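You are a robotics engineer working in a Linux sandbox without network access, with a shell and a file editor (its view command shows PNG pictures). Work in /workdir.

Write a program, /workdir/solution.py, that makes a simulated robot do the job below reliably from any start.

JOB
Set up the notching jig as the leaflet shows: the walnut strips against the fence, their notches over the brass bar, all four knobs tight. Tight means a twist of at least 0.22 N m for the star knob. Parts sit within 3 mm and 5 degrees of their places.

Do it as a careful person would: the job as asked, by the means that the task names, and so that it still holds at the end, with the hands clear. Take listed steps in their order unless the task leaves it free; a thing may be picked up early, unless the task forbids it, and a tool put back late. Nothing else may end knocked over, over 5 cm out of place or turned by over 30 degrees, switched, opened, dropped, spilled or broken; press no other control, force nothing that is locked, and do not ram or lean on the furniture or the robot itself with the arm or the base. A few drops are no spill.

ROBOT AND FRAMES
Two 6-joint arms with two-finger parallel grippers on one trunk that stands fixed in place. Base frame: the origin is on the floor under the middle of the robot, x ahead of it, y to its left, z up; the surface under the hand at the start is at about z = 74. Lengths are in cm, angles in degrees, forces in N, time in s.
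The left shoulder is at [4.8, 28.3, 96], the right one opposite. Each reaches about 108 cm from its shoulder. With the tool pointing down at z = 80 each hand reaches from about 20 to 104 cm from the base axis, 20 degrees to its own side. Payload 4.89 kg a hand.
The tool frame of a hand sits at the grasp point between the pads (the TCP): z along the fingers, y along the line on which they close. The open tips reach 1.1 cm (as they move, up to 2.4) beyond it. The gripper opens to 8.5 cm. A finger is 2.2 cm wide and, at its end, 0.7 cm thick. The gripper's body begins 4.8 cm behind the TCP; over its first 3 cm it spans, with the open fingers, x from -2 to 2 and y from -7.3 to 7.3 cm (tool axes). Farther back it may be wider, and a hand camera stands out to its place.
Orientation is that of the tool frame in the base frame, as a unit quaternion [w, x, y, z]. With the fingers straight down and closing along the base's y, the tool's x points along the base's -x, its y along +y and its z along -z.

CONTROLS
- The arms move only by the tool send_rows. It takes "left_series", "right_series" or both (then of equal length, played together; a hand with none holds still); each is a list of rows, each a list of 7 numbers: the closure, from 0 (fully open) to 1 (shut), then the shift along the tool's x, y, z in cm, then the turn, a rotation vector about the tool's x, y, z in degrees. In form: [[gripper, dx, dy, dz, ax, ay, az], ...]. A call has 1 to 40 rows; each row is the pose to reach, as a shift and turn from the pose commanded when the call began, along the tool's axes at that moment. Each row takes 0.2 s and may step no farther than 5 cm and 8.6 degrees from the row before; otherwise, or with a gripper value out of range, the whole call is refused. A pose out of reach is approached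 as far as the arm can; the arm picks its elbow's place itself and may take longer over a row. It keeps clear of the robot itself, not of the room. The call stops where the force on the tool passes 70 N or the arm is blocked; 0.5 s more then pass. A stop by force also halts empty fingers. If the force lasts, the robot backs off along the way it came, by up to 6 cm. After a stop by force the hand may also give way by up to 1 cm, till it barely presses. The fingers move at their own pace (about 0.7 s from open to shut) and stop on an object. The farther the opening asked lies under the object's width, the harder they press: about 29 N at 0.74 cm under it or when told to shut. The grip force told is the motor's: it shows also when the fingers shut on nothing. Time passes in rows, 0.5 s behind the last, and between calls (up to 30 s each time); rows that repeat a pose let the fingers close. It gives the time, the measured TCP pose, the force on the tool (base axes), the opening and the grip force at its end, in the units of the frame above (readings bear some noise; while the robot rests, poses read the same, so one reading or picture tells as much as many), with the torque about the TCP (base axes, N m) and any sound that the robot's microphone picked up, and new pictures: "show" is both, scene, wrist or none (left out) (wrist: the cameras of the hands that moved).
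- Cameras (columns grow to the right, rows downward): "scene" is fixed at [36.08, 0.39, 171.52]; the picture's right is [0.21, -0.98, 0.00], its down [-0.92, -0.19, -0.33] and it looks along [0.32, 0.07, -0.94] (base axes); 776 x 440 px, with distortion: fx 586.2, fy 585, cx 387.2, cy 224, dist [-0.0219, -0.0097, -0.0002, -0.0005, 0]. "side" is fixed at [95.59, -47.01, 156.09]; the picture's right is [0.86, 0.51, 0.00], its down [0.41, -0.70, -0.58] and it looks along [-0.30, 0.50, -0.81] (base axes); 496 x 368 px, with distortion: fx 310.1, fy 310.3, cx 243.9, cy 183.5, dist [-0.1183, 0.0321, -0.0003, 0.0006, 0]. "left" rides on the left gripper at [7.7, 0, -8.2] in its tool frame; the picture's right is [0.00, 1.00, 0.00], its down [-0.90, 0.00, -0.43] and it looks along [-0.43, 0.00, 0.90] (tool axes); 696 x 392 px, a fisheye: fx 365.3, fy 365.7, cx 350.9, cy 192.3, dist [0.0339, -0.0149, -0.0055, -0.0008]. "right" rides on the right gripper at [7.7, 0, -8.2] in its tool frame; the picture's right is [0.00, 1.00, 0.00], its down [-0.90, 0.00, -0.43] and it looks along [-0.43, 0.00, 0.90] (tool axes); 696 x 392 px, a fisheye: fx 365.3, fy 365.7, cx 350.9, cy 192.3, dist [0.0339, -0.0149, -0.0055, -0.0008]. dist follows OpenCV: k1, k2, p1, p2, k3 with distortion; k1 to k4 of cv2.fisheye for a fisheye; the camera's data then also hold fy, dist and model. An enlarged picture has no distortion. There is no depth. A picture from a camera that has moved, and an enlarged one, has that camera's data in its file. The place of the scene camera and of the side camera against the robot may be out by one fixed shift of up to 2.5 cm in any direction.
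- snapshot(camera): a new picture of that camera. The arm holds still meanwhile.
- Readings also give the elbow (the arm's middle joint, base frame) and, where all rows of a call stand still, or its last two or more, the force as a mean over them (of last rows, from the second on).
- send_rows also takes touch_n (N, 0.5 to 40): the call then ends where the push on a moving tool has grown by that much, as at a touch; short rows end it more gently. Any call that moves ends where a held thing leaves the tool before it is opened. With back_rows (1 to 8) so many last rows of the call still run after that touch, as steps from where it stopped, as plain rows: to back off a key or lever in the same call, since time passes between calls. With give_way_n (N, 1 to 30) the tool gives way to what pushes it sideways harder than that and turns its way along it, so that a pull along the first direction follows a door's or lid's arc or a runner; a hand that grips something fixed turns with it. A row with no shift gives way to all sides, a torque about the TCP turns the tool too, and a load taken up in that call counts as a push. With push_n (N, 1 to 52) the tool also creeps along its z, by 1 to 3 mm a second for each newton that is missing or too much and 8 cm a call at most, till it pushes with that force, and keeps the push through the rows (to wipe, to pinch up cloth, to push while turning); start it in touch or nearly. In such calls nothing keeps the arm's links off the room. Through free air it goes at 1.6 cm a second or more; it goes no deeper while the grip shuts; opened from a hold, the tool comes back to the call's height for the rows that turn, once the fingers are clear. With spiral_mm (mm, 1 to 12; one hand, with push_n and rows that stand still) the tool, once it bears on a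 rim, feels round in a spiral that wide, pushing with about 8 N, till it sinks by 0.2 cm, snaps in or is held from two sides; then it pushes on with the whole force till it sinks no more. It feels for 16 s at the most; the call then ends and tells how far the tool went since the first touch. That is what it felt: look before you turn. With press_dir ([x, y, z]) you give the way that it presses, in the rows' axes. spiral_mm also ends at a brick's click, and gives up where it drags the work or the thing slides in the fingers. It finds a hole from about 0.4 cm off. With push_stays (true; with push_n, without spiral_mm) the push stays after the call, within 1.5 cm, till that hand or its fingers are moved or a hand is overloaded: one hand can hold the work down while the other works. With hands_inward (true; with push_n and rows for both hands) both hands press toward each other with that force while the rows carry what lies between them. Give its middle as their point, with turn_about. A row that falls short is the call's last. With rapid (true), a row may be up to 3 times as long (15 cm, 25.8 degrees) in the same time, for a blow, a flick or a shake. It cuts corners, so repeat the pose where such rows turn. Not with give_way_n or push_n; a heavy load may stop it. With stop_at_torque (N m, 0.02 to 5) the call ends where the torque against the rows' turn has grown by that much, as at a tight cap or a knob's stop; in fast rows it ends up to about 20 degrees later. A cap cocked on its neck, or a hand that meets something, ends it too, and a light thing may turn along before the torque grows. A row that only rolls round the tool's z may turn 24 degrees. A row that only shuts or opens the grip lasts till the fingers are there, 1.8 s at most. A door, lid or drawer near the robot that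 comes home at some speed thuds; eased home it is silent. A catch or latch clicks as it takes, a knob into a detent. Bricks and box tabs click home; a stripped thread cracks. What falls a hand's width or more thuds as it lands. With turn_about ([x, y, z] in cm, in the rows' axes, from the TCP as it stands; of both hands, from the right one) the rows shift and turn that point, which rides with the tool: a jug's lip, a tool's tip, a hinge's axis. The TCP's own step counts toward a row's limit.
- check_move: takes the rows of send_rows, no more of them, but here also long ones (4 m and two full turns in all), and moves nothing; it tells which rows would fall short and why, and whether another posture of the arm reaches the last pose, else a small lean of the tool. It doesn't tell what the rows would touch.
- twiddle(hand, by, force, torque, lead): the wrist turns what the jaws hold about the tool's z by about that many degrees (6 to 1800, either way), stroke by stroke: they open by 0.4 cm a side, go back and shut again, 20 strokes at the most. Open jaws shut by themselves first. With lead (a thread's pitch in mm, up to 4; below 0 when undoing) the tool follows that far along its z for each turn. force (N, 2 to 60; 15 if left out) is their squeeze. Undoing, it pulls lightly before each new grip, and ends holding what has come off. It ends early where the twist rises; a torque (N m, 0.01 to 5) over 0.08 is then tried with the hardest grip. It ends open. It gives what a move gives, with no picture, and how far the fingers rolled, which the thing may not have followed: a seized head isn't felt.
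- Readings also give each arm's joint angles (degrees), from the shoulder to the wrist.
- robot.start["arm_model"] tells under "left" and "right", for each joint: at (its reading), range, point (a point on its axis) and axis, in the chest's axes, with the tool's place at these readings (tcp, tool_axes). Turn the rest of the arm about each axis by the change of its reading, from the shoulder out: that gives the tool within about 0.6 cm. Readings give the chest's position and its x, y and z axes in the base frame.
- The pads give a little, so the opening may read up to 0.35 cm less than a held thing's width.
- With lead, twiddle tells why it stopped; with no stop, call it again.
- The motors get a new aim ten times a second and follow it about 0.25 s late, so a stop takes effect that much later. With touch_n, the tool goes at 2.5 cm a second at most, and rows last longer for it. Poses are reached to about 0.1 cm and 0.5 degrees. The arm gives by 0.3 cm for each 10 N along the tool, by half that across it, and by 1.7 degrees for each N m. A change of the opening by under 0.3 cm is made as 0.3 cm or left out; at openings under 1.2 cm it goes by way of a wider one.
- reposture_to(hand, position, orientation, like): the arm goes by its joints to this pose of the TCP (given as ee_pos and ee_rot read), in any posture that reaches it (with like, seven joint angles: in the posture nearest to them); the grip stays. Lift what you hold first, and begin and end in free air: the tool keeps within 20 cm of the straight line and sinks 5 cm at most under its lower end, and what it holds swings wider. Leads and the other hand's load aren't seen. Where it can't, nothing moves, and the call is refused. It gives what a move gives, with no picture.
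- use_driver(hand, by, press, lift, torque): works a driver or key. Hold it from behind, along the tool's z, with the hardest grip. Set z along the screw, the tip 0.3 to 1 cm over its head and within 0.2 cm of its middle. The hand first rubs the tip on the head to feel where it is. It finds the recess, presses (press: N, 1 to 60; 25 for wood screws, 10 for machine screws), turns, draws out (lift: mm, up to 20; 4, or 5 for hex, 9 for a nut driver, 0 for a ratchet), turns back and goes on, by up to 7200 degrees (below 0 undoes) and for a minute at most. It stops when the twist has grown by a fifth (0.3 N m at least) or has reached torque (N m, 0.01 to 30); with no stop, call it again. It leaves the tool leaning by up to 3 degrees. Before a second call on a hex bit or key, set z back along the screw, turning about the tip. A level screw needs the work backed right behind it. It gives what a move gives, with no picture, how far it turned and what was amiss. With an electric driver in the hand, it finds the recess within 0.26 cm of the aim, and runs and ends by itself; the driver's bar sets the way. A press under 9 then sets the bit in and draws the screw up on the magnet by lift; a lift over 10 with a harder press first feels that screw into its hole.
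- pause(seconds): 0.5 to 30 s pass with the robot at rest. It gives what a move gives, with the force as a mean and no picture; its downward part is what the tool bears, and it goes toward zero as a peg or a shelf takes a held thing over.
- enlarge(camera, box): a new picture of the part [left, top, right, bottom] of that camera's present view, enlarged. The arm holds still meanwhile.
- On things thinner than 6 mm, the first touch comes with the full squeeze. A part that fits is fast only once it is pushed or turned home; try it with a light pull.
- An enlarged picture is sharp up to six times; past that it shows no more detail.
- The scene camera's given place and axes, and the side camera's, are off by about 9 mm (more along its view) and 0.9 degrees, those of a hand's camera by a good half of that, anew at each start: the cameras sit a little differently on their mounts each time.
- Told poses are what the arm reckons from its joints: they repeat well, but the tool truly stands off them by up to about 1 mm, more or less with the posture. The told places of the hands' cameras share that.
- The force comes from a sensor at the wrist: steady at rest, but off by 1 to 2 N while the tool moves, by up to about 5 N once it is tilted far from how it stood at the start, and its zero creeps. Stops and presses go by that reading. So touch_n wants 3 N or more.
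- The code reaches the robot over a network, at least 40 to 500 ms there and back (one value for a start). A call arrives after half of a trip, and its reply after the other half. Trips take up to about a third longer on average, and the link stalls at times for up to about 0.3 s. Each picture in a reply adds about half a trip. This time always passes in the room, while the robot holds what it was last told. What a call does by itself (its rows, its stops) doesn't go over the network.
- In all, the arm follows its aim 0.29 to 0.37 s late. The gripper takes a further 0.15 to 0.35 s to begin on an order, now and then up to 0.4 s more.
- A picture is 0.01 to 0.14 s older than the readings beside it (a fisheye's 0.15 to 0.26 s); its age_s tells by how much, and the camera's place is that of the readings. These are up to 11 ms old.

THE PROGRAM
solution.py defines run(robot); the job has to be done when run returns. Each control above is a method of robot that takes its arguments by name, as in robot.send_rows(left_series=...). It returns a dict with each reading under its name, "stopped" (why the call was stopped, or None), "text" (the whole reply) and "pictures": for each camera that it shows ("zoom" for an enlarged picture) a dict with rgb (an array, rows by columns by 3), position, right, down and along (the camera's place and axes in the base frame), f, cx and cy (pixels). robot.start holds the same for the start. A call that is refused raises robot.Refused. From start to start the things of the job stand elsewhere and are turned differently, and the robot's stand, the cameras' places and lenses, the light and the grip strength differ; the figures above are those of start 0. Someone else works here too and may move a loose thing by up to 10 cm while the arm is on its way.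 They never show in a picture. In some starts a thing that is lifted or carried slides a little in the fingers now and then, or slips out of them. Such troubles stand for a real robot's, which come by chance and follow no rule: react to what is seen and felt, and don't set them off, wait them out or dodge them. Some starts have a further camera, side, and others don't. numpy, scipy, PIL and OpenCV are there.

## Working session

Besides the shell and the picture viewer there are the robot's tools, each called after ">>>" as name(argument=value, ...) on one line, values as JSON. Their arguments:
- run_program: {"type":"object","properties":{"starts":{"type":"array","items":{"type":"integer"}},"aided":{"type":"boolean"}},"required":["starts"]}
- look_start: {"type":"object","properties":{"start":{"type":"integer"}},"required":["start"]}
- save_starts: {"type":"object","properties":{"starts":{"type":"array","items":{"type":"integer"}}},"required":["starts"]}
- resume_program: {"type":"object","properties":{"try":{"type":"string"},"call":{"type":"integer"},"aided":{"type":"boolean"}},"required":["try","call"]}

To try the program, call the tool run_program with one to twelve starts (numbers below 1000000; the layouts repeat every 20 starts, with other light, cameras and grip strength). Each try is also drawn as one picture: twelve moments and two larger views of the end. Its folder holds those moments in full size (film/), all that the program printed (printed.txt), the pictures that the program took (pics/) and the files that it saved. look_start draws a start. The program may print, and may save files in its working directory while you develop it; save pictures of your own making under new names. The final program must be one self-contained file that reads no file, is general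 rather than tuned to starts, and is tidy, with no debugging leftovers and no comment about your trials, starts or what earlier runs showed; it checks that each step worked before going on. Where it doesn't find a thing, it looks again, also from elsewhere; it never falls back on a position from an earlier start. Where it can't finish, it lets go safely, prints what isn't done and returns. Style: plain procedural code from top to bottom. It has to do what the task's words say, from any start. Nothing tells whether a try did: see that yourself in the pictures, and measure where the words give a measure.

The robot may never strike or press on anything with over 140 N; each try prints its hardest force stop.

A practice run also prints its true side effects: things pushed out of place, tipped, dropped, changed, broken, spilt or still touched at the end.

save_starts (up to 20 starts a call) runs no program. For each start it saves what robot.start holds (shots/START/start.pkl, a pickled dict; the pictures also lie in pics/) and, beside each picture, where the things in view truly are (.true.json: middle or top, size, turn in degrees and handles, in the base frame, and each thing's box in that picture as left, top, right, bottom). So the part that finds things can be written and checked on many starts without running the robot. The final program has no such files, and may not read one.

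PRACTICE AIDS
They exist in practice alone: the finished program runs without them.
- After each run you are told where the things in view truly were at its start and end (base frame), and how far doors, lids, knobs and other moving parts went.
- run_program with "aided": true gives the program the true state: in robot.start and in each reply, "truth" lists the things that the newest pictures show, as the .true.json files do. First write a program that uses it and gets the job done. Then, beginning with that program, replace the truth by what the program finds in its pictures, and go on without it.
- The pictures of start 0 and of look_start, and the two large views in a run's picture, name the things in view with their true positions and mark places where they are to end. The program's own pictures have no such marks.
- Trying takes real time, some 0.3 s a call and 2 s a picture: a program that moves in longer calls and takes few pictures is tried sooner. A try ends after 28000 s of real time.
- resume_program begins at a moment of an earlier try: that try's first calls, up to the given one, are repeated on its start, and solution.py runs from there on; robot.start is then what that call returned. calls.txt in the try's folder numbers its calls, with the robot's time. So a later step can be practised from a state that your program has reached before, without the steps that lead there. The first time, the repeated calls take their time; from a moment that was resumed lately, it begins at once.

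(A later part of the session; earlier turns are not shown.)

```bash
cd /workdir; cat src/e_place.py; cat tools/stat.py; ls runs
```

```text
# ---------------------------------------------------------------- putting in place

IN_HAND = (0.6, 0.1, 0.3, 0.7, 4, 0.7)
# How far above its seat a part first meets the stud, slot or bar that takes it, and how far if it is taken.
MEETS = {"fence": STUD_TOP, "bar": 0.9, "strip": 0.8, "arm": STUD_TOP - 2.0, "knob": 1.4}
TAKEN = {"fence": 0.3, "bar": 0.2, "strip": 0.3, "arm": 0.3, "knob": 1.0}
HOVER = {"fence": STUD_TOP + 0.5, "bar": 4.2, "strip": 2.3, "arm": 3.1, "knob": 2.6}
HEIGHT = {"fence": 3.2, "bar": 1.7, "strip": 2.0, "arm": 3.2, "knob": 2.4}


def measure_hold(hand, kind, held):
    """The part's pose in the hand, which may have changed on the way."""
    if not holds(hand, SECTION[kind][0]):
        raise Failed("the %s is no longer in the hand" % kind)
    part = chain(tool(hand), held)
    views = [close_up(hand, place_points(part, (-8 if kind == "strip" else 0, 0, 0)), RADIUS[kind])]
    if kind == "fence":
        other = OTHER[hand]
        travel(other, (on_board(8.6, 21 * SIDE[other], 16)[0], pointing_down(0)), S["table"] + 18, rest=2)
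        views.append(close_up(other, on_board(5.6, 11.2 * SIDE[other], 6)[0], 8))
        views[-1]["blocks"] += finger_blocks(hand)
        park(other)
    slides = [(x, z, pitch) for pitch in (0, -7, 7, -15, 15) for x in (0, -0.7, 0.7) for z in (0, 0.6)]
    guesses = [chain(tool(hand), chain((np.array([x, 0, z]), turn(0, pitch, 0)), held)) for x, z, pitch in slides]
    pose, share = best_fit(kind, guesses, views, IN_HAND, 0.88, axes=tool(hand)[1])
    report("held", kind, pose, share, views[-1], part)  #dev
    if share < 0.55:
        raise Failed("it is not to be seen how the %s lies in the hand" % kind)
    return chain(inverse(tool(hand)), pose)


def board_is_still_there(hand, kind, held):
    """Refines the board's pose from where the hand is; tells whether it lies as it did."""
    view = snapshot(hand)
    blocks = blocks_of(kind, chain(tool(hand), held), 0.6) + placed_blocks()
    board, share = fit("board", S["board"], [view], (0.04, 0.04, 0.01, 0.02, 0.02, 0.15), (0.12, 0.08, 0.05), blocks)
    report("hover", "board", board, share, view, S["board"], blocks)  #dev
    if share > 0.7:
        set_board(board)
    return share > 0.7


def holding_at(held, spot, height):
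    """The tool's pose at which the part is so high above its spot: x, y, z and yaw on the board."""
    return chain(raised(on_board(*spot), height), inverse(held))


def height_above(hand, held, spot):
    return chain(tool(hand), held)[0][2] - on_board(*spot)[0][2]


def sink(hand, kind, held, spot):
    """Lowers the part, feeling round wherever it catches; tells whether it went into its place."""
    way = [height for height in (MEETS[kind] + 0.3, -0.3) if height < height_above(hand, held, spot)]
    move(hand, *[holding_at(held, spot, height) for height in way], step=0.3, touch_n=4)
    for _ in range(5):
        report("lowered", "", chain(inverse(on_board(*spot)), chain(tool(hand), held)), 0, None)  #dev
        if not TAKEN[kind] < height_above(hand, held, spot) < MEETS[kind] + 0.3:
            break
        send(hand, [[closure(hand), 0, 0, 0, 0, 0, 0]] * 3, push_n=8, spiral_mm=2)
    return height_above(hand, held, spot) < TAKEN[kind]


def seat(hand, kind, held, spot):
    """Carries the part over its spot and lowers it into it; gives its pose in the hand."""
    def hover():
        goal = holding_at(held, spot, HOVER[kind])
        clear = holding_at(held, spot, 6.3 + HEIGHT[kind] - spot[2])[0][2]
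        travel(hand, goal, max(clear, goal[0][2]), step=2.5, rest=2)

    hover()
    for attempt in range(3):
        if attempt == 1 or not board_is_still_there(hand, kind, held):
            look_at_board(hand, (kind, held))
            hover()
        held = measure_hold(hand, kind, held)
        move(hand, holding_at(held, spot, HOVER[kind]))
        if sink(hand, kind, held, spot):
            return held
        lift(hand, kind, HOVER[kind] - height_above(hand, held, spot))
    raise Failed("the %s does not go into its place" % kind)


def in_place(views, kind, pose, blocks):
    """Whether the pictures show the part within 3 mm and 5 degrees of this pose."""
    found, share = fit(kind, pose, views, (0.3, 0.3, 0.2, 0.5, 0.5, 4), (0.3, 0.15, 0.08, 0.05), blocks)
    shift, rotation = chain(inverse(pose), found)
    report("check", kind, found, share, views[-1], pose, blocks, extra=looks_like(kind, views, found, blocks))  #dev
    askew = lean(rotation) if kind == "knob" else np.linalg.norm(turn_vector(rotation))
    return share > 0.6 and np.linalg.norm(shift) < 0.3 and askew < 5 and looks_like(kind, views, found, blocks) > 0.35


def confirm(hand, kind, spot):
    """Looks whether the part sits at its spot, and if so notes it as placed."""
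    S["placed"].append((kind, on_board(*spot)))
    try:
        move(hand, opening=FULL_GAP)
        views = [look_at_board(hand)] + side_views(hand, kind, on_board(*spot)[0])
    finally:
        S["placed"].pop()
    if not in_place(views, kind, on_board(*spot), placed_blocks()):
        return False
    S["placed"].append((kind, on_board(*spot)))
    return True


def left_at(kind, spot):
    """Looks whether a part has been left in its spot, or on the way into it; gives it as locate does, or None."""
    hand = hand_for(on_board(*spot)[0])
    move(hand, opening=FULL_GAP)
    view = look_at_board(hand)
    x, y, z, yaw = spot
    guesses = [on_board(x + slide, y, z + height, yaw + swing) for height in np.arange(0, MEETS[kind] + 0.1, 0.35)
               for slide in (np.arange(0, 3.6, 0.5) if kind == "strip" else (0,))
               for swing in ((0, -20, 20) if kind in ("knob", "arm") else (0,))]
    return examine(hand, kind, guesses, view)


def is_taken(kind, found, spot, reach):
    """Whether the part that was found has gone down into its spot, give or take the reach along the board's x."""
    if not found or quarter_turns(kind, found[1]):
        return False
    return np.all(np.abs(from_board(found[1][0]) - spot[:3]) < (reach, 0.4, TAKEN[kind]))


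# ---------------------------------------------------------------- the steps
# Each step gets the part's spot and, on a later attempt, what was found there. It tells whether the part is in place.

THREAD_PITCH = 0.125
STROKE = 240
TIGHT = 0.3


def put_fence(spot, found):
    hand, held = pick_up("fence", found)
    spot = (*spot[:3], -90 * SIDE[hand])
    seat(hand, "fence", held, spot)
    let_go(hand)
    return confirm(hand, "fence", spot)


def put_bar(spot, found):
    hand, held = pick_up("bar", found)
    seat(hand, "bar", held, spot)
    let_go(hand)
    return confirm(hand, "bar", spot)


def put_arm(spot, found):
    hand, held = pick_up("arm", found)
    seat(hand, "arm", held, spot)
    let_go(hand)
    return confirm(hand, "arm", spot)


def regrip_knob(hand, angle):
    """Opens the fingers, turns them back by about this angle, in whole lobes, and shuts them again."""
    rows = [[closure(hand, SECTION["knob"][0] + SLACK), 0, 0, 0, 0, 0, 0]] + rolling(hand, wrap(angle, 60) - angle)
    send(hand, rows + [rows[-1], [closure(hand, 0)] + rows[-1][1:]])
    if not 3.2 < gap(hand) < 4.2:
        raise Failed("the knob is no longer between the fingers")


def start_thread(hand, held, stud, yaw):
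    """Gives the knob a third of a turn on its stud, lets go of it and turns the fingers back."""
    height = from_board(chain(tool(hand), held)[0])[2]
    move(hand, *[chain(on_board(*stud, height - 0.05, yaw - angle), inverse(held)) for angle in (30, 60, 90, 120)])
    S["held"] = None
    set_fingers(hand, SECTION["knob"][0] + SLACK)
    send(hand, rolling(hand, -STROKE))


def twist_home(hand, zero):
    """Turns on in small steps until the twist, read at rest, shows that the knob is tight; tells whether it does."""
    for _ in range(20):
        send(hand, rolling(hand, 2))
        if twist(hand) - zero > TIGHT:
            return True
    return False


def tighten(hand, seated):
    """Runs the knob between the open fingers down stroke by stroke and tightens it; gives its turn on the board."""
    start, zero = wrist_yaw(hand, tool(hand)), twist(hand)
    set_fingers(hand, 0)
    for _ in range(20):
        if start - wrist_yaw(hand, tool(hand)) > STROKE - 40:
            regrip_knob(hand, start - wrist_yaw(hand, tool(hand)))
        angle = STROKE - (start - wrist_yaw(hand, tool(hand)))
        stiff = send(hand, rolling(hand, angle, 12, THREAD_PITCH * angle / 360), stop_at_torque=0.12)
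        if stiff and twist_home(hand, zero):
            break
    else:
        raise Failed("the knob does not get tight")
    view = close_up(hand, tool(hand)[0], RADIUS["knob"] + 1)
    guesses = [level(seated + height * UP, heading(tool(hand)[1])) for height in (0, 0.35, 0.7)]
    knob, share = best_fit("knob", guesses, [view], (0.08, 0.08, 0.4, 0.2, 0.2, 8))
    report("tight", "knob", knob, share, view, guesses[0])  #dev
    if share < 0.5 or knob[0][2] > seated[2] + 0.3:
        raise Failed("the knob binds before it is down")
    return heading(knob[1]) - heading(S["board"][1])


def put_knob(spot, found):
    stud, seat_height = spot[:2], spot[2]
    threaded = is_taken("knob", found, spot, 0.4)
    hand, held = (found[0], None) if threaded else pick_up("knob", found)
    yaw = wrist_middle(hand, on_board(*spot)[0]) - heading(S["board"][1])
    if threaded:
        yaw += wrap(heading(found[1][1]) - heading(S["board"][1]) - yaw, SYMMETRY["knob"])
        grip = grip_pose("knob", on_board(*stud, from_board(found[1][0])[2], yaw + 120))
        if not venture(hand, raised(grip, 5), grip, opening=SECTION["knob"][0] + SLACK):
            raise Failed("the fingers do not get round the knob")
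    else:
        start_thread(hand, seat(hand, "knob", held, (*stud, seat_height, yaw)), stud, yaw)
        move(hand, grip_pose("knob", on_board(*stud, seat_height + 0.6, yaw + 120)), rest=1)
    yaw = tighten(hand, on_board(*spot)[0])
    let_go(hand, 1.4)
    return confirm(hand, "knob", (*stud, seat_height, yaw))


def push_strip(hand, home):
    """Slides the strip along the bar toward the fence, with a finger on either side of the bar."""
    def at(x, z=tip_depth(5) + 0.2):
        return chain(on_board(x, 0, z), (np.zeros(3), FINGERS_DOWN))

    travel(hand, at(-2.4, tip_depth(5) + 2.5), S["board"][0][2] + 8, opening=5)
    if move(hand, at(-2.4), step=0.5, touch_n=4):
        raise Failed("something is in the way in front of the strips")
    move(hand, at(home - 1.25), step=0.3, touch_n=3)
    report("pushed", "", chain(inverse(S["board"]), tool(hand)), 0, None)  #dev
    move(hand, at(home - 2.0), at(home - 2.0, 10), step=2)


def put_strip(spot, found):
    """Sets the strip on the bar where there is room for the fingers, and pushes it up to those before it."""
    if is_taken("strip", found, spot, 4):
        hand = found[0]
    else:
        hand, held = pick_up("strip", found)
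        seat(hand, "strip", held, (*spot[:3], -90 * SIDE[hand]))
        let_go(hand, 0.6)
    home = 3.15 - SECTION["strip"][0] * sum(kind == "strip" for kind, _ in S["placed"])
    for _ in range(2):
        push_strip(hand, home)
        if confirm(hand, "strip", (home, *spot[1:])):
            return True
    return False


# The leaflet's steps: what is put where (x, y, z and yaw on the board), and how.
STEPS = ([("the fence", "fence", (5.6, 0, 3.2, 90), put_fence)]
         + [("a knob on the fence", "knob", (*stud, 5.6, 0), put_knob) for stud in FENCE_STUDS]
         + [("the brass bar", "bar", (0.4, 0, 0.8, 0), put_bar)]
         + [("strip %d" % number, "strip", (-0.4, 0, 2.0, 90), put_strip) for number in (1, 2, 3, 4)]
         + [("a hold-down arm", "arm", (*stud, 3.2, 0), put_arm) for stud in ARM_STUDS]
         + [("a knob on a hold-down arm", "knob", (*stud, 5.6, 0), put_knob) for stud in ARM_STUDS])


def do_step(kind, spot, put):
    S["last seen"] = None
    for attempt in range(6):
        try:
            found = None
            if attempt:
                free_hands()
                found = left_at(kind, spot)
                if S["last seen"] is not None:
                    S["seen"][kind].insert(0, (1.0, S["last seen"]))
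            if put(spot, found):
                return
            print("The %s is not in its place yet." % kind)
        except Failed as trouble:
            print("Trouble: %s." % trouble)
            debug_stop()  #dev
    raise Failed("six attempts came to nothing")


def start_up(robot):
    cameras = robot.start["pictures"]
    S.clear()
    S.update({"robot": robot, "now": dict(robot.start), "table": 74.0, "board": None, "placed": [], "held": None,
              "lens": {}, "mount": {}, "seen": {kind: [] for kind in STANDING}, "awkward": [],
              "closure": {hand: 0.0 for hand in HANDS}, "shift": {hand: np.zeros(3) for hand in HANDS},
              "correction": {camera: np.zeros(6) for camera in cameras},
              "gain": {camera: np.ones(3) for camera in cameras},
              "camera shift": {camera: np.zeros(3) for camera in cameras}})
    for hand in HANDS:
        S["lens"][hand] = make_view(hand, cameras[hand])
        S["mount"][hand] = chain(inverse(tool(hand)), S["lens"][hand]["told"])
import sys,re,glob,collections,numpy as np
Q=collections.defaultdict(list); low=collections.defaultdict(list); odd=[]; D=collections.defaultdict(list); TW=[]
for f in sorted(sum((glob.glob(f'/workdir/runs/{r}_start*/log.txt') for r in sys.argv[1:]),[])):
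    s=f.split('_start')[1].split('/')[0]; seq=[]; prev=''; n2=0
    for l in open(f):
        m=re.match(r'(look|held|check|tight|hover|board|calibrated|still) #(\d+) (\w+) .* q=([\d.]+)',l)
        if m:
            tag,n,k,q=m.groups(); q=float(q)
            e=re.search(r'ERR\[([^\]]*)\]',l); err=np.array(e.group(1).split(),float) if e else np.zeros(3)
            if tag in('look','still'):
                if np.linalg.norm(err[:2])>1.5: tag='FALSE'+tag
                elif tag=='look' and (abs(err[2])>0.3 or np.linalg.norm(err[:2])>0.3 or abs(float(re.search(r't\[ *(\S+)',l).group(1)))>5): odd.append(f'{s}#{n} look {k} err{err} q{q} '+re.search(r't\[[^\]]*\]',l).group(0))
            d=re.search(r'd=\[([^\]]*)\] y(\S+) t\[([^\]]*)\]',l)
            if d: a=np.array(d.group(1).split(),float); t=np.array(d.group(3).split(),float)
            if tag=='held':
                if np.abs(a).max()>0.3 or np.abs(t).max()>2.5 or np.abs(err).max()>0.3: odd.append(f'{s}#{n} held {k} d{a} t{t} q{q} err{err}')
                seq=[]; low[k].append(seq)
            if tag=='check': D[k].append((np.linalg.norm(a),np.linalg.norm(t),abs(float(d.group(2)))))
            if tag=='tight': TW.append((n2,float(re.search(r'T\[\S+, \S+, (\S+)\]',prev).group(1))))
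            Q[tag,k].append((q,s,n))
        if l.startswith('  #'):
            prev=l; n2=0 if 'stop_at_torque' in l else n2+1
        m=re.match(r'lowered #\d+ +\[([^\]]*)\]',l)
        if m: seq.append(round(float(m.group(1).split()[2]),1))
        if l.startswith(('Trouble','The ','FAILED','ABORT','Trace')): odd.append(s+' '+l.strip()[:150])
        if re.search('crack|thud|out of reach|own body|itself',l): odd.append(s+' '+l[:18]+l[l.find(' g'):].strip()[:170])
for k,v in sorted(Q.items()):
    v.sort(reverse=k[0].startswith('FALSE')); print(*k,len(v),' '.join(f'{q:.2f}@{s}#{n}' for q,s,n in v[:2]),'med',np.median([a[0] for a in v]).round(2))
print('check max',{k:np.max(v,0).round(2).tolist() for k,v in D.items()})
if TW: print('twist steps',np.percentile([a for a,b in TW],[0,50,100]),'T',np.percentile([b for a,b in TW],[0,50,100]))
for k,v in low.items(): print(k,len(v),[x for x in v if len(x)!=1][:14])
print('\n'.join(odd))
002_start0
003_start0
004_start0
005_start0
006_start0
007_start0
008_start0
009_start0
010_start0
011_start0
012_start0
012_start1
012_start2
012_start3
012_start4
012_start5
012_start6
012_start7
012_start8
012_start9
013_start0
013_start1
013_start3
014_start0
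014_start1
014_start3
015_start0
015_start1
015_start3
016_start0
016_start1
016_start3
017_start0
017_start1
017_start2
017_start3
017_start5
017_start8
018_start0
018_start3
018_start7
019_start21
019_start24
019_start26
019_start27
019_start29
020_start4
020_start40
020_start41
020_start42
020_start43
020_start45
020_start48
020_start6
020_start64
020_start66
020_start7
020_start9
021_start4
021_start40
024_start102
024_start124
024_start145
024_start40
024_start43
024_start45
025_start102
025_start124
025_start145
025_start40
025_start43
025_start45
026_start102
027_start126
027_start128
027_start145
027_start7
```

```bash
cd /workdir; python3 tools/stat.py 027 2>&1 | cut -c1-220 | tail -60; grep -n "STEP" runs/027_start126/log.txt runs/027_start128/log.txt | cut -c1-120
```

```text
FALSElook arm 2 0.81@128#564 0.32@128#558 med 0.57
FALSElook bar 4 0.40@128#354 0.39@128#303 med 0.32
FALSEstill arm 1 0.90@128#566 med 0.9
board board 59 0.80@7#294 0.85@126#317 med 0.99
calibrated board 8 0.98@7#34 0.99@126#17 med 0.99
check arm 6 0.86@145#392 0.86@7#383 med 0.88
check bar 4 0.93@128#384 0.94@7#208 med 0.94
check fence 4 0.94@126#75 0.94@145#75 med 0.94
check knob 14 0.85@7#441 0.90@126#128 med 0.93
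check strip 14 0.59@145#237 0.89@128#505 med 0.96
held arm 6 0.99@145#354 0.99@145#380 med 1.0
held bar 10 0.90@128#370 0.93@128#280 med 0.98
held fence 4 0.98@145#63 1.00@126#63 med 1.0
held knob 14 0.91@7#90 0.92@145#407 med 0.94
held strip 29 0.94@126#289 0.95@126#303 med 0.98
hover board 56 0.81@7#222 0.81@7#252 med 1.0
look arm 7 0.86@7#363 0.89@145#371 med 0.91
look bar 8 0.79@128#252 0.79@128#361 med 0.84
look fence 4 0.87@126#51 0.89@145#51 med 0.9
look knob 14 0.83@126#134 0.88@126#81 med 0.9
look strip 24 0.76@126#369 0.78@126#422 med 0.87
still arm 7 0.96@145#347 0.96@145#373 med 0.98
still bar 8 0.81@145#188 0.98@7#190 med 1.0
still fence 4 1.00@126#53 1.00@128#53 med 1.0
still knob 14 0.87@126#136 0.88@145#136 med 0.9
still strip 19 0.87@7#306 0.88@128#483 med 0.96
tight knob 14 0.90@126#119 0.90@145#440 med 0.92
check max {'fence': [0.08, 0.17, 0.12], 'knob': [0.09, 0.38, 0.6], 'bar': [0.16, 0.21, 0.76], 'strip': [0.12, 0.81, 0.39], 'arm': [0.12, 0.3, 0.3]}
twist steps [ 2.  5. 12.] T [0.31 0.35 0.43]
fence 4 [[2.8, -0.0], [2.8, -0.0], [2.2, -0.0]]
knob 14 [[1.2, 0.7]]
bar 10 [[0.9, 0.1], [0.3, 0.2, 0.3, 0.2, 0.2], [0.9, 0.3, 0.3, 0.2, 0.3], [0.3, 0.3, 0.4, 0.4, 0.4], [0.9, 0.3, 0.2, 0.2, 0.2], [0.3, 0.3, 0.3, 0.2, 0.3], [0.3, 0.2, 0.3, 0.2], [0.9, 0.1]]
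strip 29 [[0.7, -0.1], [0.9, 1.0, 1.0, 1.0, 1.0], [1.0, 1.0, 1.1, 1.1, 1.0], [1.0, 1.0, 1.1, 1.0, 1.0], [0.6, -0.1], [0.6, -0.1]]
arm 6 [[2.4, -0.1], [0.8, -0.1], [0.8, -0.0]]
126 Trouble: something is in the way in front of the strips.
126#289 held strip d[-0.01 -0.02 -0.22] t[ 0.28 -1.32] q0.94 err[-0.08  0.01 -0.41]
126#297 held strip d[-0.01  0.   -0.25] t[-0.29  0.89] q1.0 err[-0.03 -0.07 -0.66]
126#303 held strip d[ 0.02 -0.   -0.01] t[-0.18  0.01] q0.95 err[-0.06  0.   -0.71]
126 Trouble: the strip does not go into its place.
126#337 held strip d[ 0.05 -0.06 -0.19] t[-0.07  0.81] q0.99 err[-0.11  0.02 -0.35]
126#345 held strip d[-0.01  0.02 -0.2 ] t[-0.06 -0.87] q0.97 err[-0.04  0.03 -0.62]
126#351 held strip d[-0.    0.03 -0.16] t[ 0.37 -0.37] q0.97 err[-0.02 -0.07 -0.67]
126 Trouble: the strip does not go into its place.
126#398 held strip d[ 0.13 -0.   -0.01] t[0.14 3.06] q1.0 err[-0.07 -0.06 -0.37]
126 Trouble: the strip does not go into its place.
126 Trouble: the strip does not go into its place.
126 Trouble: the strip does not go into its place.
126 FAILED at 5 six attempts came to nothing
128   #19 36.8 send l g8.51/0.2 left hand out of reach, approached as far as the arm can: row 15 (row 15: joint 3 at its end (1 is at the shoulder); short by 2.8 cm and 1.0 degrees)
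128#89 held knob d[ 0.06 -0.01  0.43] t[0.05 0.37] q0.96 err[ 0.09  0.08 -0.06]
128#211 held bar d[-0.06  0.04  0.05] t[-0.15  2.53] q1.0 err[-0.08  0.07  0.07]
128 Trouble: the bar does not go into its place.
128 Trouble: the bar does not go into its place.
128 Trouble: the left hand was stopped: stopped in row 4 (left hand): the held thing left the tool; the commanded pose is now the measured one.
128 Trouble: the left hand was stopped: stopped in row 4 (left hand): the held thing left the tool; the commanded pose is now the measured one.
128 Trouble: the fingers missed the arm.
145   #19 36.5 send l g8.53/0.0 left hand out of reach, approached as far as the arm can: row 15 (row 15: joint 3 at its end (1 is at the shoulder); short by 2.7 cm and 1.0 degrees)
145#63 held fence d[ 0.01 -0.03 -0.41] t[-0.33 -0.13] q0.98 err[-0.03 -0.02  0.02]
145#263 held strip d[ 0.01  0.03 -0.21] t[0.21 3.86] q0.98 err[ 0.02 -0.08  0.1 ]
145#380 held arm d[ 0.04  0.01 -0.24] t[ 0.09 -3.24] q0.99 err[-0.17 -0.03 -0.14]
runs/027_start126/log.txt:35:STEP 0 the fence after call 45 clock 89.0
runs/027_start126/log.txt:65:STEP 1 a knob on the fence after call 75 clock 157.7
runs/027_start126/log.txt:118:STEP 2 a knob on the fence after call 128 clock 326.6
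runs/027_start126/log.txt:171:STEP 3 the brass bar after call 181 clock 494.0
runs/027_start126/log.txt:200:STEP 4 strip 1 after call 209 clock 555.5
runs/027_start126/log.txt:231:STEP 5 strip 2 after call 239 clock 622.5
runs/027_start128/log.txt:35:STEP 0 the fence after call 45 clock 86.1
runs/027_start128/log.txt:63:STEP 1 a knob on the fence after call 74 clock 151.3
runs/027_start128/log.txt:118:STEP 2 a knob on the fence after call 129 clock 319.9
runs/027_start128/log.txt:171:STEP 3 the brass bar after call 182 clock 490.0
runs/027_start128/log.txt:442:STEP 4 strip 1 after call 384 clock 1253.8
runs/027_start128/log.txt:473:STEP 5 strip 2 after call 414 clock 1320.0
runs/027_start128/log.txt:506:STEP 6 strip 3 after call 445 clock 1403.4
runs/027_start128/log.txt:537:STEP 7 strip 4 after call 475 clock 1466.2
runs/027_start128/log.txt:568:STEP 8 a hold-down arm after call 505 clock 1529.2
runs/027_start128/log.txt:597:STEP 9 a hold-down arm after call 534 clock 1597.2
runs/027_start128/log.txt:682:STEP 10 a knob on a hold-down arm after call 609 clock 1788.3
runs/027_start128/log.txt:740:STEP 11 a knob on a hold-down arm after call 666 clock 1978.5
```

```bash
cd /workdir; sed -n 231,275p runs/027_start126/log.txt | cut -c1-210; echo ......; sed -n 597,640p runs/027_start128/log.txt | cut -c1-190
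```

```text
STEP 5 strip 2 after call 239 clock 622.5
seen strip [(0.74, [69.0, 24.0]), (0.73, [69.0, 17.0]), (0.5, [69.0, 13.0])]
  #240 626.0 send l  p[69.87 24.29 97.24] y-0.1 l10.0 F[-0.5 -0.6 -0.3] T[0.08, -0.06, -0.01] g8.47/0.0 
  #242 632.7 send l {'touch_n': 8} p[68.81 25.   90.23] y-49.9 l0.1 F[-0.5 -0.7  0.1] T[0.08, -0.06, 0.01] g8.47/0.1 
  #244 637.0 send l {'touch_n': 8} p[68.74 23.42 90.3 ] y49.8 l0.3 F[-0.4 -0.1  0. ] T[0.01, -0.05, 0.01] g8.47/0.0 
look #245 strip [69.45 24.16 76.55] y-0.02 t[0.08 0.21] q=0.87  [0.99 0.08] ERR[-0.05 -0.04 -0.15] -0
  #246 644.0 send l {'touch_n': 8} p[65.54 24.15 82.  ] y0.2 l0.0 F[-0.5 -0.3  0.6] T[0.03, -0.07, 0.01] g1.88/0.2 
still #247 strip [69.45 24.16 76.55] y-0.02 t[0.08 0.21] q=0.91   ERR[-0.05 -0.04 -0.15] -0
  #248 647.4 send l {'touch_n': 4} p[65.51 24.19 77.88] y0.2 l0.0 F[-0.4 -0.3  0.1] T[0.03, -0.06, 0.02] g1.88/0.1 
  #249 649.3 send l  p[65.51 24.18 77.88] y-0.3 l0.0 F[-0.4 -0.4  0.3] T[0.03, -0.05, 0.03] g0.68/41.3 
  #250 650.5 send l  p[65.5  24.16 78.2 ] y-0.3 l0.1 F[-0.3 -0.6 -0.6] T[0.08, -0.03, -0.02] g0.68/41.3 
  #251 652.2 send l {'touch_n': 6} p[65.49 24.14 79.93] y-0.3 l0.1 F[-0.2 -0.4 -0.5] T[0.05, -0.02, -0.01] g0.68/41.2 
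  #252 656.9 send l  p[70.21 -3.27 81.47] y-90.2 l0.0 F[-0.4 -0.2  0.1] T[0.03, -0.06, 0.02] g0.68/41.8 
hover #253 board [70.43 -7.27 75.85] y-0.27 t[ 0.01 -0.  ] q=0.85 d=[-0.03 -0.    0.  ] y-0.00 t[-0.  0.]  ERR[-0.07 -0.07 -0.15] -0
held #254 strip [70.2  -7.24 80.07] y-90.12 t[-0.29  0.92] q=1.00 d=[-0.03  0.   -0.08] y0.05 t[-0.29  0.92]  ERR[-0.   -0.04 -0.23] -0
  #255 658.7 send l  p[70.07 -3.18 81.47] y-90.2 l0.9 F[-0.2 -0.3 -0.2] T[0.05, -0.01, 0.01] g0.68/41.2 
  #256 661.0 send l {'touch_n': 4} p[70.02 -3.35 79.86] y-90.2 l1.0 F[-0.5 -0.8 -0.2] T[0.12, -0.08, 0.0] g0.68/41.3 stopped in row 8 (left hand): TOUCH'
lowered #256  [ 0.07 -0.01  0.68] y0.15 t[-0.13 -0.06] q=0.00   
  #257 678.9 send l {'push_n': 8, 'spiral_mm': 2} p[69.46 -3.38 79.13] y-91.5 l0.6 F[-1.  -2.4  9.1] T[0.09, 0.04, -0.12] g0.68/41.4 the left tool went since the first touch: [-0.51, -0.04, -0.08]
lowered #257  [ 0.08 -0.65 -0.1 ] y-1.14 t[0.28 0.68] q=0.00   
  #258 681.0 send l  p[69.43 -3.36 79.13] y-91.1 l0.5 F[-0.3 -0.3  0. ] T[0.03, -0.05, -0.02] g1.27/0.0 
  #259 682.6 send l  p[69.49 -3.23 85.5 ] y-91.6 l0.6 F[-0.3 -0.5 -0.6] T[0.07, -0.04, 0.01] g1.27/0.1 
  #260 686.1 send l  p[68.   -7.28 80.44] y-0.3 l0.3 F[-0.4 -0.5  0.1] T[0.06, -0.05, 0.01] g5.0/0.1 
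  #261 687.5 send l {'touch_n': 4} p[68.   -7.25 80.  ] y-0.3 l0.2 F[-0.4 -0.3  0.7] T[0.05, -0.08, 0.03] g5.0/0.1 stopped in row 3 (left hand): TOUCH'
Trouble: something is in the way in front of the strips.
   TRUE notching boa [70.5, -7.3, 77.3] -90.0 
   TRUE pine fence [76.2, -7.3, 77.6] 90.0 
   TRUE brass index  [70.9, -7.3, 76.0] -90.0 
   TRUE walnut strip [69.4, -7.3, 77.0] -91.0 
   TRUE walnut strip [73.7, -7.3, 77.0] -90.0 
   TRUE walnut strip [69.5, 17.0, 75.7] 0.0 
   TRUE walnut strip [69.5, 13.4, 75.7] 0.0 
   TRUE hold-down ar [48.9, -12.9, 74.8] -160.0 14
   TRUE hold-down ar [73.4, -28.8, 74.8] -9.0 14
   TRUE star knob [66.4, -31.3, 75.2] 64.0 
   TRUE star knob [76.2, 3.9, 80.4] -15.0 
   TRUE star knob [76.1, -18.5, 80.4] 28.0 
   TRUE star knob [90.3, -40.5, 75.2] -177.0 
  #264 689.9 send l  p[68.   -7.26 80.01] y-0.3 l0.2 F[-0.1 -0.4  0.2] T[0.03, -0.02, 0.02] g6.19/0.0 
  #265 691.4 send l  p[67.98 -7.25 85.87] y-0.3 l0.2 F[-0.3 -0.4 -0.3] T[0.05, -0.05, -0.01] g6.19/0.1 
  #266 695.6 send l  p[ 49.78  45.91 103.84] y0.1 l0.2 F[-0.4 -0.9  0.2] T[0.12, -0.08, -0.01] g6.19/0.0 
  #267 697.2 send r  p[ 50.06 -46.07 103.8 ] y0.2 l0.2 F[0.2 0.6 0.7] T[-0.06, 0.0, 0.02] g8.51/0.1 
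  #268 700.7 send r  p[69.36 -7.25 97.38] y0.2 l0.1 F[0.5 0.5 0.7] T[-0.05, 0.07, 0.02] g8.51/0.1 
board #269 board [70.47 -7.31 75.85] y-0.33 t[ 0.01 -0.  ] q=0.92 d=[ 0.05 -0.04  0.  ] y-0.05 t[ 0. -0.]  ERR[-0.03 -0.01 -0.15] -0
  #270 704.6 send r {'touch_n': 8} p[69.45 -6.45 92.33] y-50.3 l0.2 F[ 0.2  0.9 -0.1] T[-0.12, 0.02, 0.03] g8.51/0.1 
......
STEP 9 a hold-down arm after call 534 clock 1597.2
seen arm [(0.66, [68.0, -38.0]), (0.46, [57.0, 18.0])]
  #535 1601.0 send r  p[ 68.18 -38.33  99.13] y0.0 l9.8 F[ 0.1  0.  -1.2] T[0.0, 0.05, 0.03] g8.51/0.0 
  #537 1608.1 send r {'touch_n': 8} p[ 68.26 -38.77  88.01] y-49.9 l0.2 F[-0.7 -0.7  0. ] T[0.12, -0.1, 0.03] g8.51/0.0 
  #539 1612.2 send r {'touch_n': 8} p[ 68.33 -38.3   88.04] y49.8 l0.1 F[-0.4 -0.6 -0.2] T[0.09, -0.05, 0.02] g8.51/0.0 
look #540 arm [ 68.37 -38.47  77.2 ] y-179.14 t[-0.09  0.01] q=0.92  [ 1.   -0.09] ERR[-0.03  0.03 -0.  ] -0
  #541 1619.7 send r {'touch_n': 8} p[ 69.34 -38.37  85.81] y-115.9 l0.2 F[-0.7 -0.8  0. ] T[0.13, -0.09, 0.01] g3.61/0.0 
  #542 1623.7 send r {'touch_n': 8} p[ 69.64 -38.44  82.65] y-179.2 l0.4 F[ 0.  -1.1 -0.3] T[0.16, 0.0, 0.02] g3.61/0.2 
still #543 arm [ 68.37 -38.47  77.2 ] y-179.14 t[-0.09  0.01] q=0.99   ERR[-0.03  0.03 -0.  ] -0
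  #544 1627.2 send r {'touch_n': 4} p[ 69.64 -38.41  78.4 ] y-179.1 l0.3 F[-0.3 -0.6  0.4] T[0.1, -0.03, 0.0] g3.61/0.2 
  #545 1629.0 send r  p[ 69.64 -38.41  78.4 ] y-179.1 l0.3 F[ 0.  -0.7 -0.4] T[0.11, 0.01, 0.0] g0.0/35.6 
Trouble: the fingers missed the arm.
   TRUE notching boa [76.3, -7.2, 77.3] -89.0 
   TRUE pine fence [82.0, -7.0, 77.6] -89.0 
   TRUE brass index  [76.7, -7.2, 76.0] -89.0 
   TRUE walnut strip [77.4, -7.2, 77.0] -89.0 
   TRUE walnut strip [79.5, -7.1, 77.0] -89.0 
   TRUE walnut strip [78.1, -7.1, 77.0] -89.0 
   TRUE walnut strip [78.8, -7.1, 77.0] -89.0 
   TRUE hold-down ar [74.6, 0.0, 77.6] -89.0 
   TRUE hold-down ar [77.3, -35.8, 75.2] -107.0 90
   TRUE star knob [78.2, -29.7, 75.2] -111.0 
   TRUE star knob [81.7, 4.2, 80.4] -134.0 
   TRUE star knob [82.2, -18.2, 80.4] -31.0 
   TRUE star knob [96.0, -40.1, 75.2] 67.0 
  #548 1631.4 send r  p[ 69.64 -38.42  78.42] y-179.1 l0.3 F[-0.3 -0.9  0.3] T[0.08, -0.04, -0.01] g1.21/0.1 
  #549 1633.1 send r  p[ 69.64 -38.41  86.01] y-179.1 l0.3 F[-0.2 -0.4 -0.9] T[0.06, -0.02, 0.02] g1.21/0.1 
  #550 1638.3 send r  p[ 51.81 -45.4  102.79] y-15.4 l0.4 F[-0.2 -1.  -0.6] T[0.16, -0.01, 0.02] g1.21/0.0 
  #551 1639.6 send r  p[ 50.01 -45.99 103.93] y-0.0 l0.4 F[-0.4 -1.3 -0.8] T[0.21, -0.05, 0.01] g1.21/0.0 
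  #552 1641.7 send r  p[ 50.01 -45.99 103.94] y-0.0 l0.5 F[-0.4 -1.5 -0.7] T[0.23, -0.06, 0.01] g8.51/0.1 
  #553 1645.3 send r  p[75.18 -7.07 97.61] y-0.1 l0.4 F[-0.9 -0.9 -0.7] T[0.12, -0.12, 0.03] g8.51/0.1 
board #554 board [76.31 -7.15 75.98] y1.09 t[0. 0.] q=0.97 d=[ 0.   -0.02 -0.  ] y0.02 t[-0. -0.]  ERR[ 0.01  0.05 -0.02] 0
  #555 1651.4 send r {'touch_n': 8} p[ 74.95 -14.73  90.02] y-49.9 l0.1 F[-0.5 -0.5 -0.2] T[0.1, -0.07, 0.03] g8.51/0.1 
  #557 1655.7 send r {'touch_n': 8} p[ 74.96 -14.09  90.02] y49.9 l0.3 F[-0.6 -0.9  0. ] T[0.13, -0.07, 0.02] g8.51/0.1 
look #558 arm [ 74.49 -14.38  80.23] y-18.53 t[ 0.6  -0.83] q=0.32  [1.  0.6] ERR[  0.39 -14.37   1.03] -20
seen arm [(1.0, [68.0, -38.0]), (0.46, [57.0, 18.0])]
  #559 1660.6 send r  p[ 68.38 -38.45  98.8 ] y-0.1 l9.9 F[ 0.1  0.1 -0.9] T[0.0, 0.03, 0.02] g8.51/0.1 
  #561 1669.4 send r {'touch_n': 8} p[ 77.64 -37.09  86.67] y-49.8 l0.3 F[-0.4 -0.6  0.4] T[0.09, -0.05, 0.02] g8.51/0.0 
  #563 1673.5 send r {'touch_n': 8} p[ 77.61 -36.64  86.57] y49.8 l0.1 F[-0.5 -0.9 -0.2] T[0.15, -0.09, 0.01] g8.51/0.0 
look #564 arm [ 77.56 -37.43  75.17] y77.34 t[-67.27 -72.13] q=0.81  [  1.   -90.02] ERR[-1.27 -1.16 -0.53] 94
  #565 1680.8 send r {'touch_n': 8} p[ 74.76 -36.43  81.8 ] y164.0 l0.2 F[-0.5 -0.4  0.1] T[0.08, -0.07, 0.01] g2.4/0.1 
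still #566 arm [ 77.56 -37.43  75.17] y77.34 t[-67.27 -72.13] q=0.90   ERR[-1.27 -1.16 -0.53] 94
  #567 1684.1 send r {'touch_n': 4} p[ 74.72 -36.34  77.68] y164.0 l0.2 F[-0.6 -0.8 -0.6] T[0.14, -0.06, 0.03] g2.4/0.1 
  #568 1686.0 send r  p[ 74.71 -36.34  77.67] y164.0 l0.2 F[-0.4 -0.5 -0.7] T[0.11, -0.03, 0.01] g1.21/44.7 
```

```bash
cd /workdir; sed -n 185,215p runs/027_start128/log.txt | cut -c1-250; ls runs/027_start128 | grep -E "^(d5[56]|t5)"; ls runs/027_start145 | grep d237; grep -n "#237\|#24[0-9] strip" runs/027_start145/log.txt | cut -c1-200
```

```text
hover #197 board [75.35 -7.37 75.98] y-0.25 t[0. 0.] q=1.00 d=[-0.01 -0.01  0.  ] y0.15 t[0. 0.]  ERR[-0.05  0.03 -0.02] -0
held #198 bar [75.74 -7.43 81.15] y-0.76 t[0.66 1.35] q=0.97 d=[ 0.01 -0.03  0.19] y-0.30 t[0.55 1.23]  ERR[ 0.04 -0.03  0.1 ] 0
  #199 527.3 send l  p[74.29 -7.36 82.52] y0.1 l1.3 F[-0.2 -0.2 -1.5] T[0.04, -0.02, 0.02] g0.59/43.4 
  #200 531.4 send l {'touch_n': 4} p[74.31 -7.3  78.59] y0.1 l1.3 F[ 0.8  0.5 -0.5] T[-0.11, 0.11, 0.0] g0.59/43.2 stopped in row 17 (left hand): TOUCH'
lowered #200  [0.   0.03 0.3 ] y0.07 t[-0.14  0.08] q=0.00   
  #201 548.9 send l {'push_n': 8, 'spiral_mm': 2} p[74.36 -7.32 78.55] y0.7 l1.1 F[-5.6  4.7  6.5] T[0.06, 0.13, -0.28] g0.59/43.8 the left tool went since the first touch: [0.05, -0.02, -0.04]
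lowered #201  [0.05 0.03 0.25] y0.65 t[0.2 0.2] q=0.00   
  #202 566.0 send l {'push_n': 8, 'spiral_mm': 2} p[74.58 -7.37 78.52] y1.7 l3.1 F[0.2 3.4 2.4] T[-0.03, -0.11, -0.05] g0.59/43.3 the left tool went since the first touch: [0.24, -0.05, -0.03]
lowered #202  [ 0.32 -0.01  0.27] y1.67 t[-0.63 -1.62] q=0.00   
  #203 583.1 send l {'push_n': 8, 'spiral_mm': 2} p[74.61 -7.39 78.51] y2.3 l2.7 F[-5.9  4.4  7.6] T[0.11, 0.08, -0.27] g0.59/43.7 the left tool went since the first touch: [0.03, -0.02, -0.02]
lowered #203  [ 0.34 -0.02  0.25] y2.24 t[-0.64 -1.16] q=0.00   
  #204 600.1 send l {'push_n': 8, 'spiral_mm': 2} p[74.67 -7.39 78.5 ] y3.6 l3.7 F[ 3.9 -0.3 -3.5] T[-0.19, -0.38, -0.24] g0.59/43.3 the left tool went since the first touch: [0.04, 0.03, -0.02]
lowered #204  [ 0.4  -0.03  0.24] y3.59 t[-2.27 -1.1 ] q=0.00   
  #205 617.6 send l {'push_n': 8, 'spiral_mm': 2} p[74.66 -7.39 78.47] y4.1 l3.8 F[ 0.  -0.6  7.9] T[-0.11, -0.16, -0.54] g0.64/43.1 the left tool went since the first touch: [-0.01, 0.01, -0.02]
  #206 618.8 send l  p[74.66 -7.38 78.48] y4.1 l3.7 F[ 2.  -1.9  0.7] T[-0.13, -0.19, -0.56] g0.64/43.7 
  #207 621.3 send l {'touch_n': 6} p[74.62 -7.25 82.27] y5.1 l3.5 F[-0.3  0.2 -2.3] T[-0.01, -0.06, -0.02] g0.59/43.9 
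  #208 623.5 send l  p[74.19 -7.35 97.63] y0.0 l0.3 F[-0.1  0.8 -1.8] T[-0.09, -0.02, -0.02] g0.59/43.1 
board #209 board [75.67 -7.39 75.98] y3.48 t[ 0. -0.] q=0.99 d=[ 0.32 -0.02 -0.  ] y3.73 t[ 0. -0.]  ERR[-0.03  0.01 -0.02] 0
  #210 626.7 send l  p[74.73 -7.42 82.48] y3.5 l1.6 F[-0.2 -0.1 -1.5] T[0.02, -0.03, 0.01] g0.59/43.2 
held #211 bar [76.12 -7.33 81.02] y3.81 t[-0.11  2.29] q=1.00 d=[-0.06  0.04  0.05] y0.55 t[-0.15  2.53]  ERR[-0.08  0.07  0.07] -0
  #212 628.1 send l  p[74.63 -7.46 82.39] y3.1 l3.7 F[ 0.2  0.6 -1.5] T[-0.08, 0.04, -0.01] g0.59/42.7 
  #213 631.7 send l {'touch_n': 4} p[74.63 -7.42 79.11] y3.1 l3.9 F[-0.5 -0.5 -0.4] T[0.11, -0.11, 0.02] g0.59/43.4 stopped in row 15 (left hand): TOUCH'
lowered #213  [0.01 0.03 0.93] y-0.11 t[ 0.17 -0.13] q=0.00   
  #214 637.2 send l {'push_n': 8, 'spiral_mm': 2} p[74.59 -7.41 78.49] y3.5 l3.2 F[-0.1 -0.1  0. ] T[0.01, 0.07, 0.01] g0.59/43.4 the left tool went since the first touch: [-0.04, 0.0, -0.59] | stopped in row 3 (left hand): it sank and bears again, o
lowered #214  [-0.04  0.05  0.3 ] y0.33 t[-0.05  0.56] q=0.00   
  #215 646.0 send l {'push_n': 8, 'spiral_mm': 2} p[74.59 -7.31 78.48] y3.5 l3.1 F[ 1.  -1.1 -1. ] T[-0.02, 0.04, -0.07] g0.59/42.6 the left tool went since the first touch: [0.03, 0.09, -0.01] | stopped in row 3 (left hand): it sank and bears again,
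lowered #215  [-0.05  0.13  0.28] y0.31 t[-0.96  0.94] q=0.00   
  #216 663.4 send l {'push_n': 8, 'spiral_mm': 2} p[74.67 -7.32 78.43] y3.6 l2.5 F[-4.3 -0.7  6.5] T[0.05, 0.01, -0.12] g0.59/43.2 the left tool went since the first touch: [0.05, 0.02, -0.04]
lowered #216  [0.01 0.11 0.21] y0.43 t[-1.16  1.75] q=0.00   
  #217 667.9 send l {'push_n': 8, 'spiral_mm': 2} p[74.49 -7.34 78.46] y4.1 l3.2 F[ 0.2  0.7 -0.6] T[-0.08, -0.03, -0.08] g0.59/43.4 the left tool went since the first touch: [-0.18, -0.02, 0.04] | stopped in row 3 (left hand): it sank and bears agai
lowered #217  [-0.15  0.11  0.26] y0.88 t[-1.09  0.95] q=0.00   
d554_board_board.jpg
d558_look_arm.jpg
d564_look_arm.jpg
d566_still_arm.jpg
t545_right.jpg
t546_scene.jpg
d237_check_strip.jpg
228:check #237 strip [78.67 -7.31 77.92] y90.48 t[ 0.45 -0.1 ] q=0.59 d=[-0.06 -0.08 -0.07] y0.39 t[ 0.45 -0.1 ] 0.91 ERR[ 0.47 -0.01 -0.08] 0
239:check #248 strip [78.62 -7.31 78.  ] y90.07 t[-0.41  0.07] q=0.98 d=[-0.04 -0.02  0.02] y-0.04 t[-0.4   0.07] 1.0 ERR[ 0.02 -0.01  0.  ] 0
```

```bash
cd /workdir; sed -n 218,240p runs/027_start145/log.txt | cut -c1-200; echo ....; sed -n 641,668p runs/027_start128/log.txt | cut -c1-170
```

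```text
  #227 596.3 send l  p[73.04 -7.31 80.56] y0.1 l0.1 F[0.4 0.1 0.4] T[-0.01, 0.05, 0.01] g5.0/0.1 
  #228 598.1 send l {'touch_n': 4} p[73.07 -7.2  78.34] y0.1 l0.1 F[ 0.7 -0.4  0.5] T[0.06, 0.09, 0.01] g5.0/0.1 
  #229 599.7 send l {'touch_n': 3} p[73.68 -7.21 78.28] y0.1 l0.1 F[ 0.1 -0.1  0.1] T[0.03, 0.02, -0.01] g5.0/0.0 stopped in row 5 (left hand): TOUCH'
pushed #229  [-1.76  0.05  2.3 ] y0.05 t[   0. -180.] q=0.00   
  #230 601.8 send l  p[76.59 -7.29 86.01] y0.1 l0.1 F[ 0.4 -0.3  0.1] T[0.04, 0.06, -0.01] g5.0/0.1 
  #231 603.5 send l  p[76.6  -7.3  86.03] y0.1 l0.1 F[ 0.  -0.1  0. ] T[0.02, 0.0, -0.03] g8.53/0.0 
  #232 605.5 send l  p[74.28 -7.21 97.64] y0.1 l0.2 F[ 0.4 -0.4 -0.1] T[0.07, 0.05, -0.01] g8.53/0.1 
board #233 board [75.44 -7.26 75.98] y0.10 t[ 0. -0.] q=0.95 d=[-0.01  0.   -0.  ] y0.04 t[ 0. -0.]  ERR[-0.06 -0.06 -0.02] 0
  #234 609.5 send l {'touch_n': 8} p[77.9  -6.42 93.3 ] y-50.1 l0.3 F[ 0.1 -0.3  0.8] T[0.03, 0.01, 0.01] g8.53/0.1 
  #236 613.6 send l {'touch_n': 8} p[77.8  -8.06 93.36] y49.8 l0.1 F[0.5 0.2 0.7] T[-0.02, 0.08, -0.01] g8.53/0.0 
check #237 strip [78.67 -7.31 77.92] y90.48 t[ 0.45 -0.1 ] q=0.59 d=[-0.06 -0.08 -0.07] y0.39 t[ 0.45 -0.1 ] 0.91 ERR[ 0.47 -0.01 -0.08] 0
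  #238 616.3 send l  p[73.12 -7.34 80.67] y0.1 l0.1 F[0.1 0.2 0. ] T[-0.03, 0.0, 0.0] g5.0/0.1 
  #239 618.1 send l {'touch_n': 4} p[73.02 -7.24 78.25] y0.1 l0.5 F[-0.1  0.5  0.4] T[-0.07, -0.03, 0.0] g5.0/0.0 
  #240 622.2 send l {'touch_n': 3} p[77.16 -7.29 78.29] y0.1 l0.1 F[-0.7 -0.2  0.6] T[0.04, 0.0, -0.02] g5.0/0.0 stopped in row 15 (left hand): TOUCH'
pushed #240  [ 1.72 -0.03  2.31] y0.02 t[  -0.   -179.88] q=0.00   
  #241 624.0 send l  p[76.6  -7.21 85.98] y0.1 l0.1 F[0.2 0.2 0.2] T[-0.01, 0.01, -0.02] g5.0/0.0 
  #242 625.5 send l  p[76.6  -7.21 85.98] y0.1 l0.1 F[ 0.1 -0.1  0.1] T[0.02, 0.01, -0.02] g8.53/0.0 
  #243 627.5 send l  p[74.28 -7.22 97.58] y0.1 l0.1 F[0.  0.  0.3] T[0.02, 0.0, -0.03] g8.53/0.1 
board #244 board [75.45 -7.28 75.99] y0.12 t[ 0. -0.] q=1.00 d=[ 0.01 -0.02  0.  ] y0.02 t[0. 0.]  ERR[-0.05 -0.08 -0.01] 0
  #245 631.5 send l {'touch_n': 8} p[77.93 -6.44 93.34] y-50.9 l0.0 F[-0.1 -0.5  0.5] T[0.06, -0.01, 0.01] g8.53/0.1 
  #247 635.6 send l {'touch_n': 8} p[77.84 -8.1  93.45] y48.9 l0.2 F[0.2 0.2 0.7] T[-0.03, 0.03, 0.0] g8.53/0.0 
check #248 strip [78.62 -7.31 78.  ] y90.07 t[-0.41  0.07] q=0.98 d=[-0.04 -0.02  0.02] y-0.04 t[-0.4   0.07] 1.0 ERR[ 0.02 -0.01  0.  ] 0
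STEP 5 strip 2 after call 248 clock 635.6
....
  #569 1687.2 send r  p[ 74.7  -36.34  78.05] y164.0 l0.2 F[-0.8 -0.8 -0.9] T[0.14, -0.12, 0.0] g1.21/44.9 
  #570 1688.9 send r {'touch_n': 6} p[ 74.69 -36.32  79.73] y164.0 l0.2 F[-0.2 -1.2 -0.3] T[0.18, -0.03, 0.01] g1.21/44.7 
  #571 1696.3 send r  p[66.16 -9.17 85.83] y-0.4 l45.2 F[-1.3 -3.1 -0.8] T[0.39, -0.1, -0.11] g1.21/44.4 
  #572 1699.8 send l  p[62.33 -1.17 90.37] y0.1 l44.7 F[-0.1  1.9 -1.8] T[-0.35, -0.02, -0.02] g4.8/0.1 
  #573 1703.5 send l {'touch_n': 5} p[62.44 -6.08 85.42] y-0.0 l44.8 F[ 0.6  0.9 -2. ] T[-0.26, 0.06, -0.09] g4.8/0.0 
  #574 1705.3 send l  p[62.44 -6.05 85.42] y-0.7 l44.8 F[ 0.6  2.5 -2.1] T[-0.24, -0.13, -0.29] g2.44/44.4 
  #575 1707.1 send r  p[66.15 -9.19 85.86] y-0.5 l45.2 F[-1.2 -3.2 -1.1] T[0.44, -0.09, -0.1] g2.4/0.0 
  #576 1708.8 send r  p[ 66.16 -12.01  88.66] y-0.5 l45.2 F[-1.  -2.9 -0.8] T[0.39, -0.06, -0.08] g2.4/0.0 
  #577 1712.1 send r  p[ 50.03 -45.95 104.05] y0.1 l0.3 F[-0.4 -0.9 -0.1] T[0.13, -0.03, 0.0] g2.4/0.0 
  #578 1717.1 send l  p[70.72 -6.19 81.65] y-88.7 l0.2 F[ 0.1  0.1 -1.5] T[0.0, 0.01, -0.01] g2.4/45.1 
  #579 1719.2 send l {'touch_n': 4} p[70.73 -6.19 80.51] y-88.9 l0.1 F[ 0.2  0.4 -0.7] T[-0.01, -0.06, -0.01] g2.4/45.0 stopped in row 6 (left hand): TOUCH'
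  #580 1720.8 send l  p[70.73 -6.19 80.52] y-88.9 l0.1 F[-0.2  0.6 -1. ] T[-0.07, -0.05, 0.01] g3.56/0.0 
  #581 1722.5 send l  p[70.68 -6.22 85.96] y-88.9 l0.1 F[-0.2 -0.2 -1.5] T[0.04, -0.04, -0.03] g3.56/0.1 
seen arm [(1.0, [71.0, -7.0]), (0.5, [68.0, -38.0]), (0.46, [57.0, 18.0])]
  #582 1726.8 send l  p[ 49.86  46.02 103.92] y-0.0 l0.3 F[-0.8 -0.4 -1.8] T[0.07, -0.11, -0.02] g3.56/0.1 
  #583 1730.6 send r  p[71.06 -7.25 98.17] y0.2 l10.0 F[ 0.3 -0.5 -0.8] T[0.08, 0.04, 0.0] g8.47/0.1 
  #585 1737.7 send r {'touch_n': 8} p[71.38 -8.18 87.19] y-50.5 l0.1 F[-0.1 -0.5 -0.2] T[0.09, 0.01, 0.02] g8.47/0.1 
  #587 1741.8 send r {'touch_n': 8} p[71.37 -7.57 87.2 ] y50.2 l0.3 F[-0.5 -1.7 -0.3] T[0.3, -0.07, 0.02] g8.47/0.1 
look #588 arm [70.76 -7.65 78.34] y-89.12 t[-0.07 14.52] q=0.90  [ 1.   -0.07] ERR[ 0.06  0.06 -0.13] -0
  #589 1750.0 send r {'touch_n': 8} p[70.76 -8.98 83.62] y-88.9 l14.5 F[-0.7 -1.3 -0.1] T[0.19, -0.07, -0.01] g3.63/0.1 
still #590 arm [70.76 -7.65 78.34] y-89.12 t[-0.07 14.52] q=0.99   ERR[ 0.06  0.06 -0.13] -0
  #591 1753.4 send r {'touch_n': 4} p[70.78 -7.99 79.52] y-89.4 l14.5 F[-0.7 -1.7  0.3] T[0.23, -0.05, 0.0] g3.63/0.0 
  #592 1755.0 send r  p[70.78 -8.   79.52] y-89.4 l14.5 F[-0.7 -1.8  0.4] T[0.26, -0.09, -0.02] g2.4/45.5 
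  #593 1756.3 send r  p[70.79 -7.98 79.89] y-89.4 l14.5 F[-0.7 -1.8  0. ] T[0.25, -0.08, -0.02] g2.4/45.1 
  #594 1757.9 send r {'touch_n': 6} p[70.76 -8.   81.61] y-89.4 l14.5 F[-1.  -1.2 -0.2] T[0.17, -0.11, -0.04] g2.4/44.8 
  #595 1763.0 send r  p[ 74.48 -14.34  83.49] y0.9 l0.3 F[-0.3 -0.3 -0.3] T[0.07, -0.04, 0.02] g2.4/44.8 
hover #596 board [76.34 -7.16 75.98] y1.09 t[0. 0.] q=1.00 d=[ 0.03 -0.01  0.  ] y-0.00 t[0. 0.]  ERR[ 0.04  0.04 -0.02] 0
held #597 arm [ 74.48 -14.33  82.25] y0.97 t[ 0.33 -0.22] q=1.00 d=[-0.    0.   -0.02] y0.05 t[0.1  0.01]  ERR[ 0.05 -0.02 -0.06] -0
```

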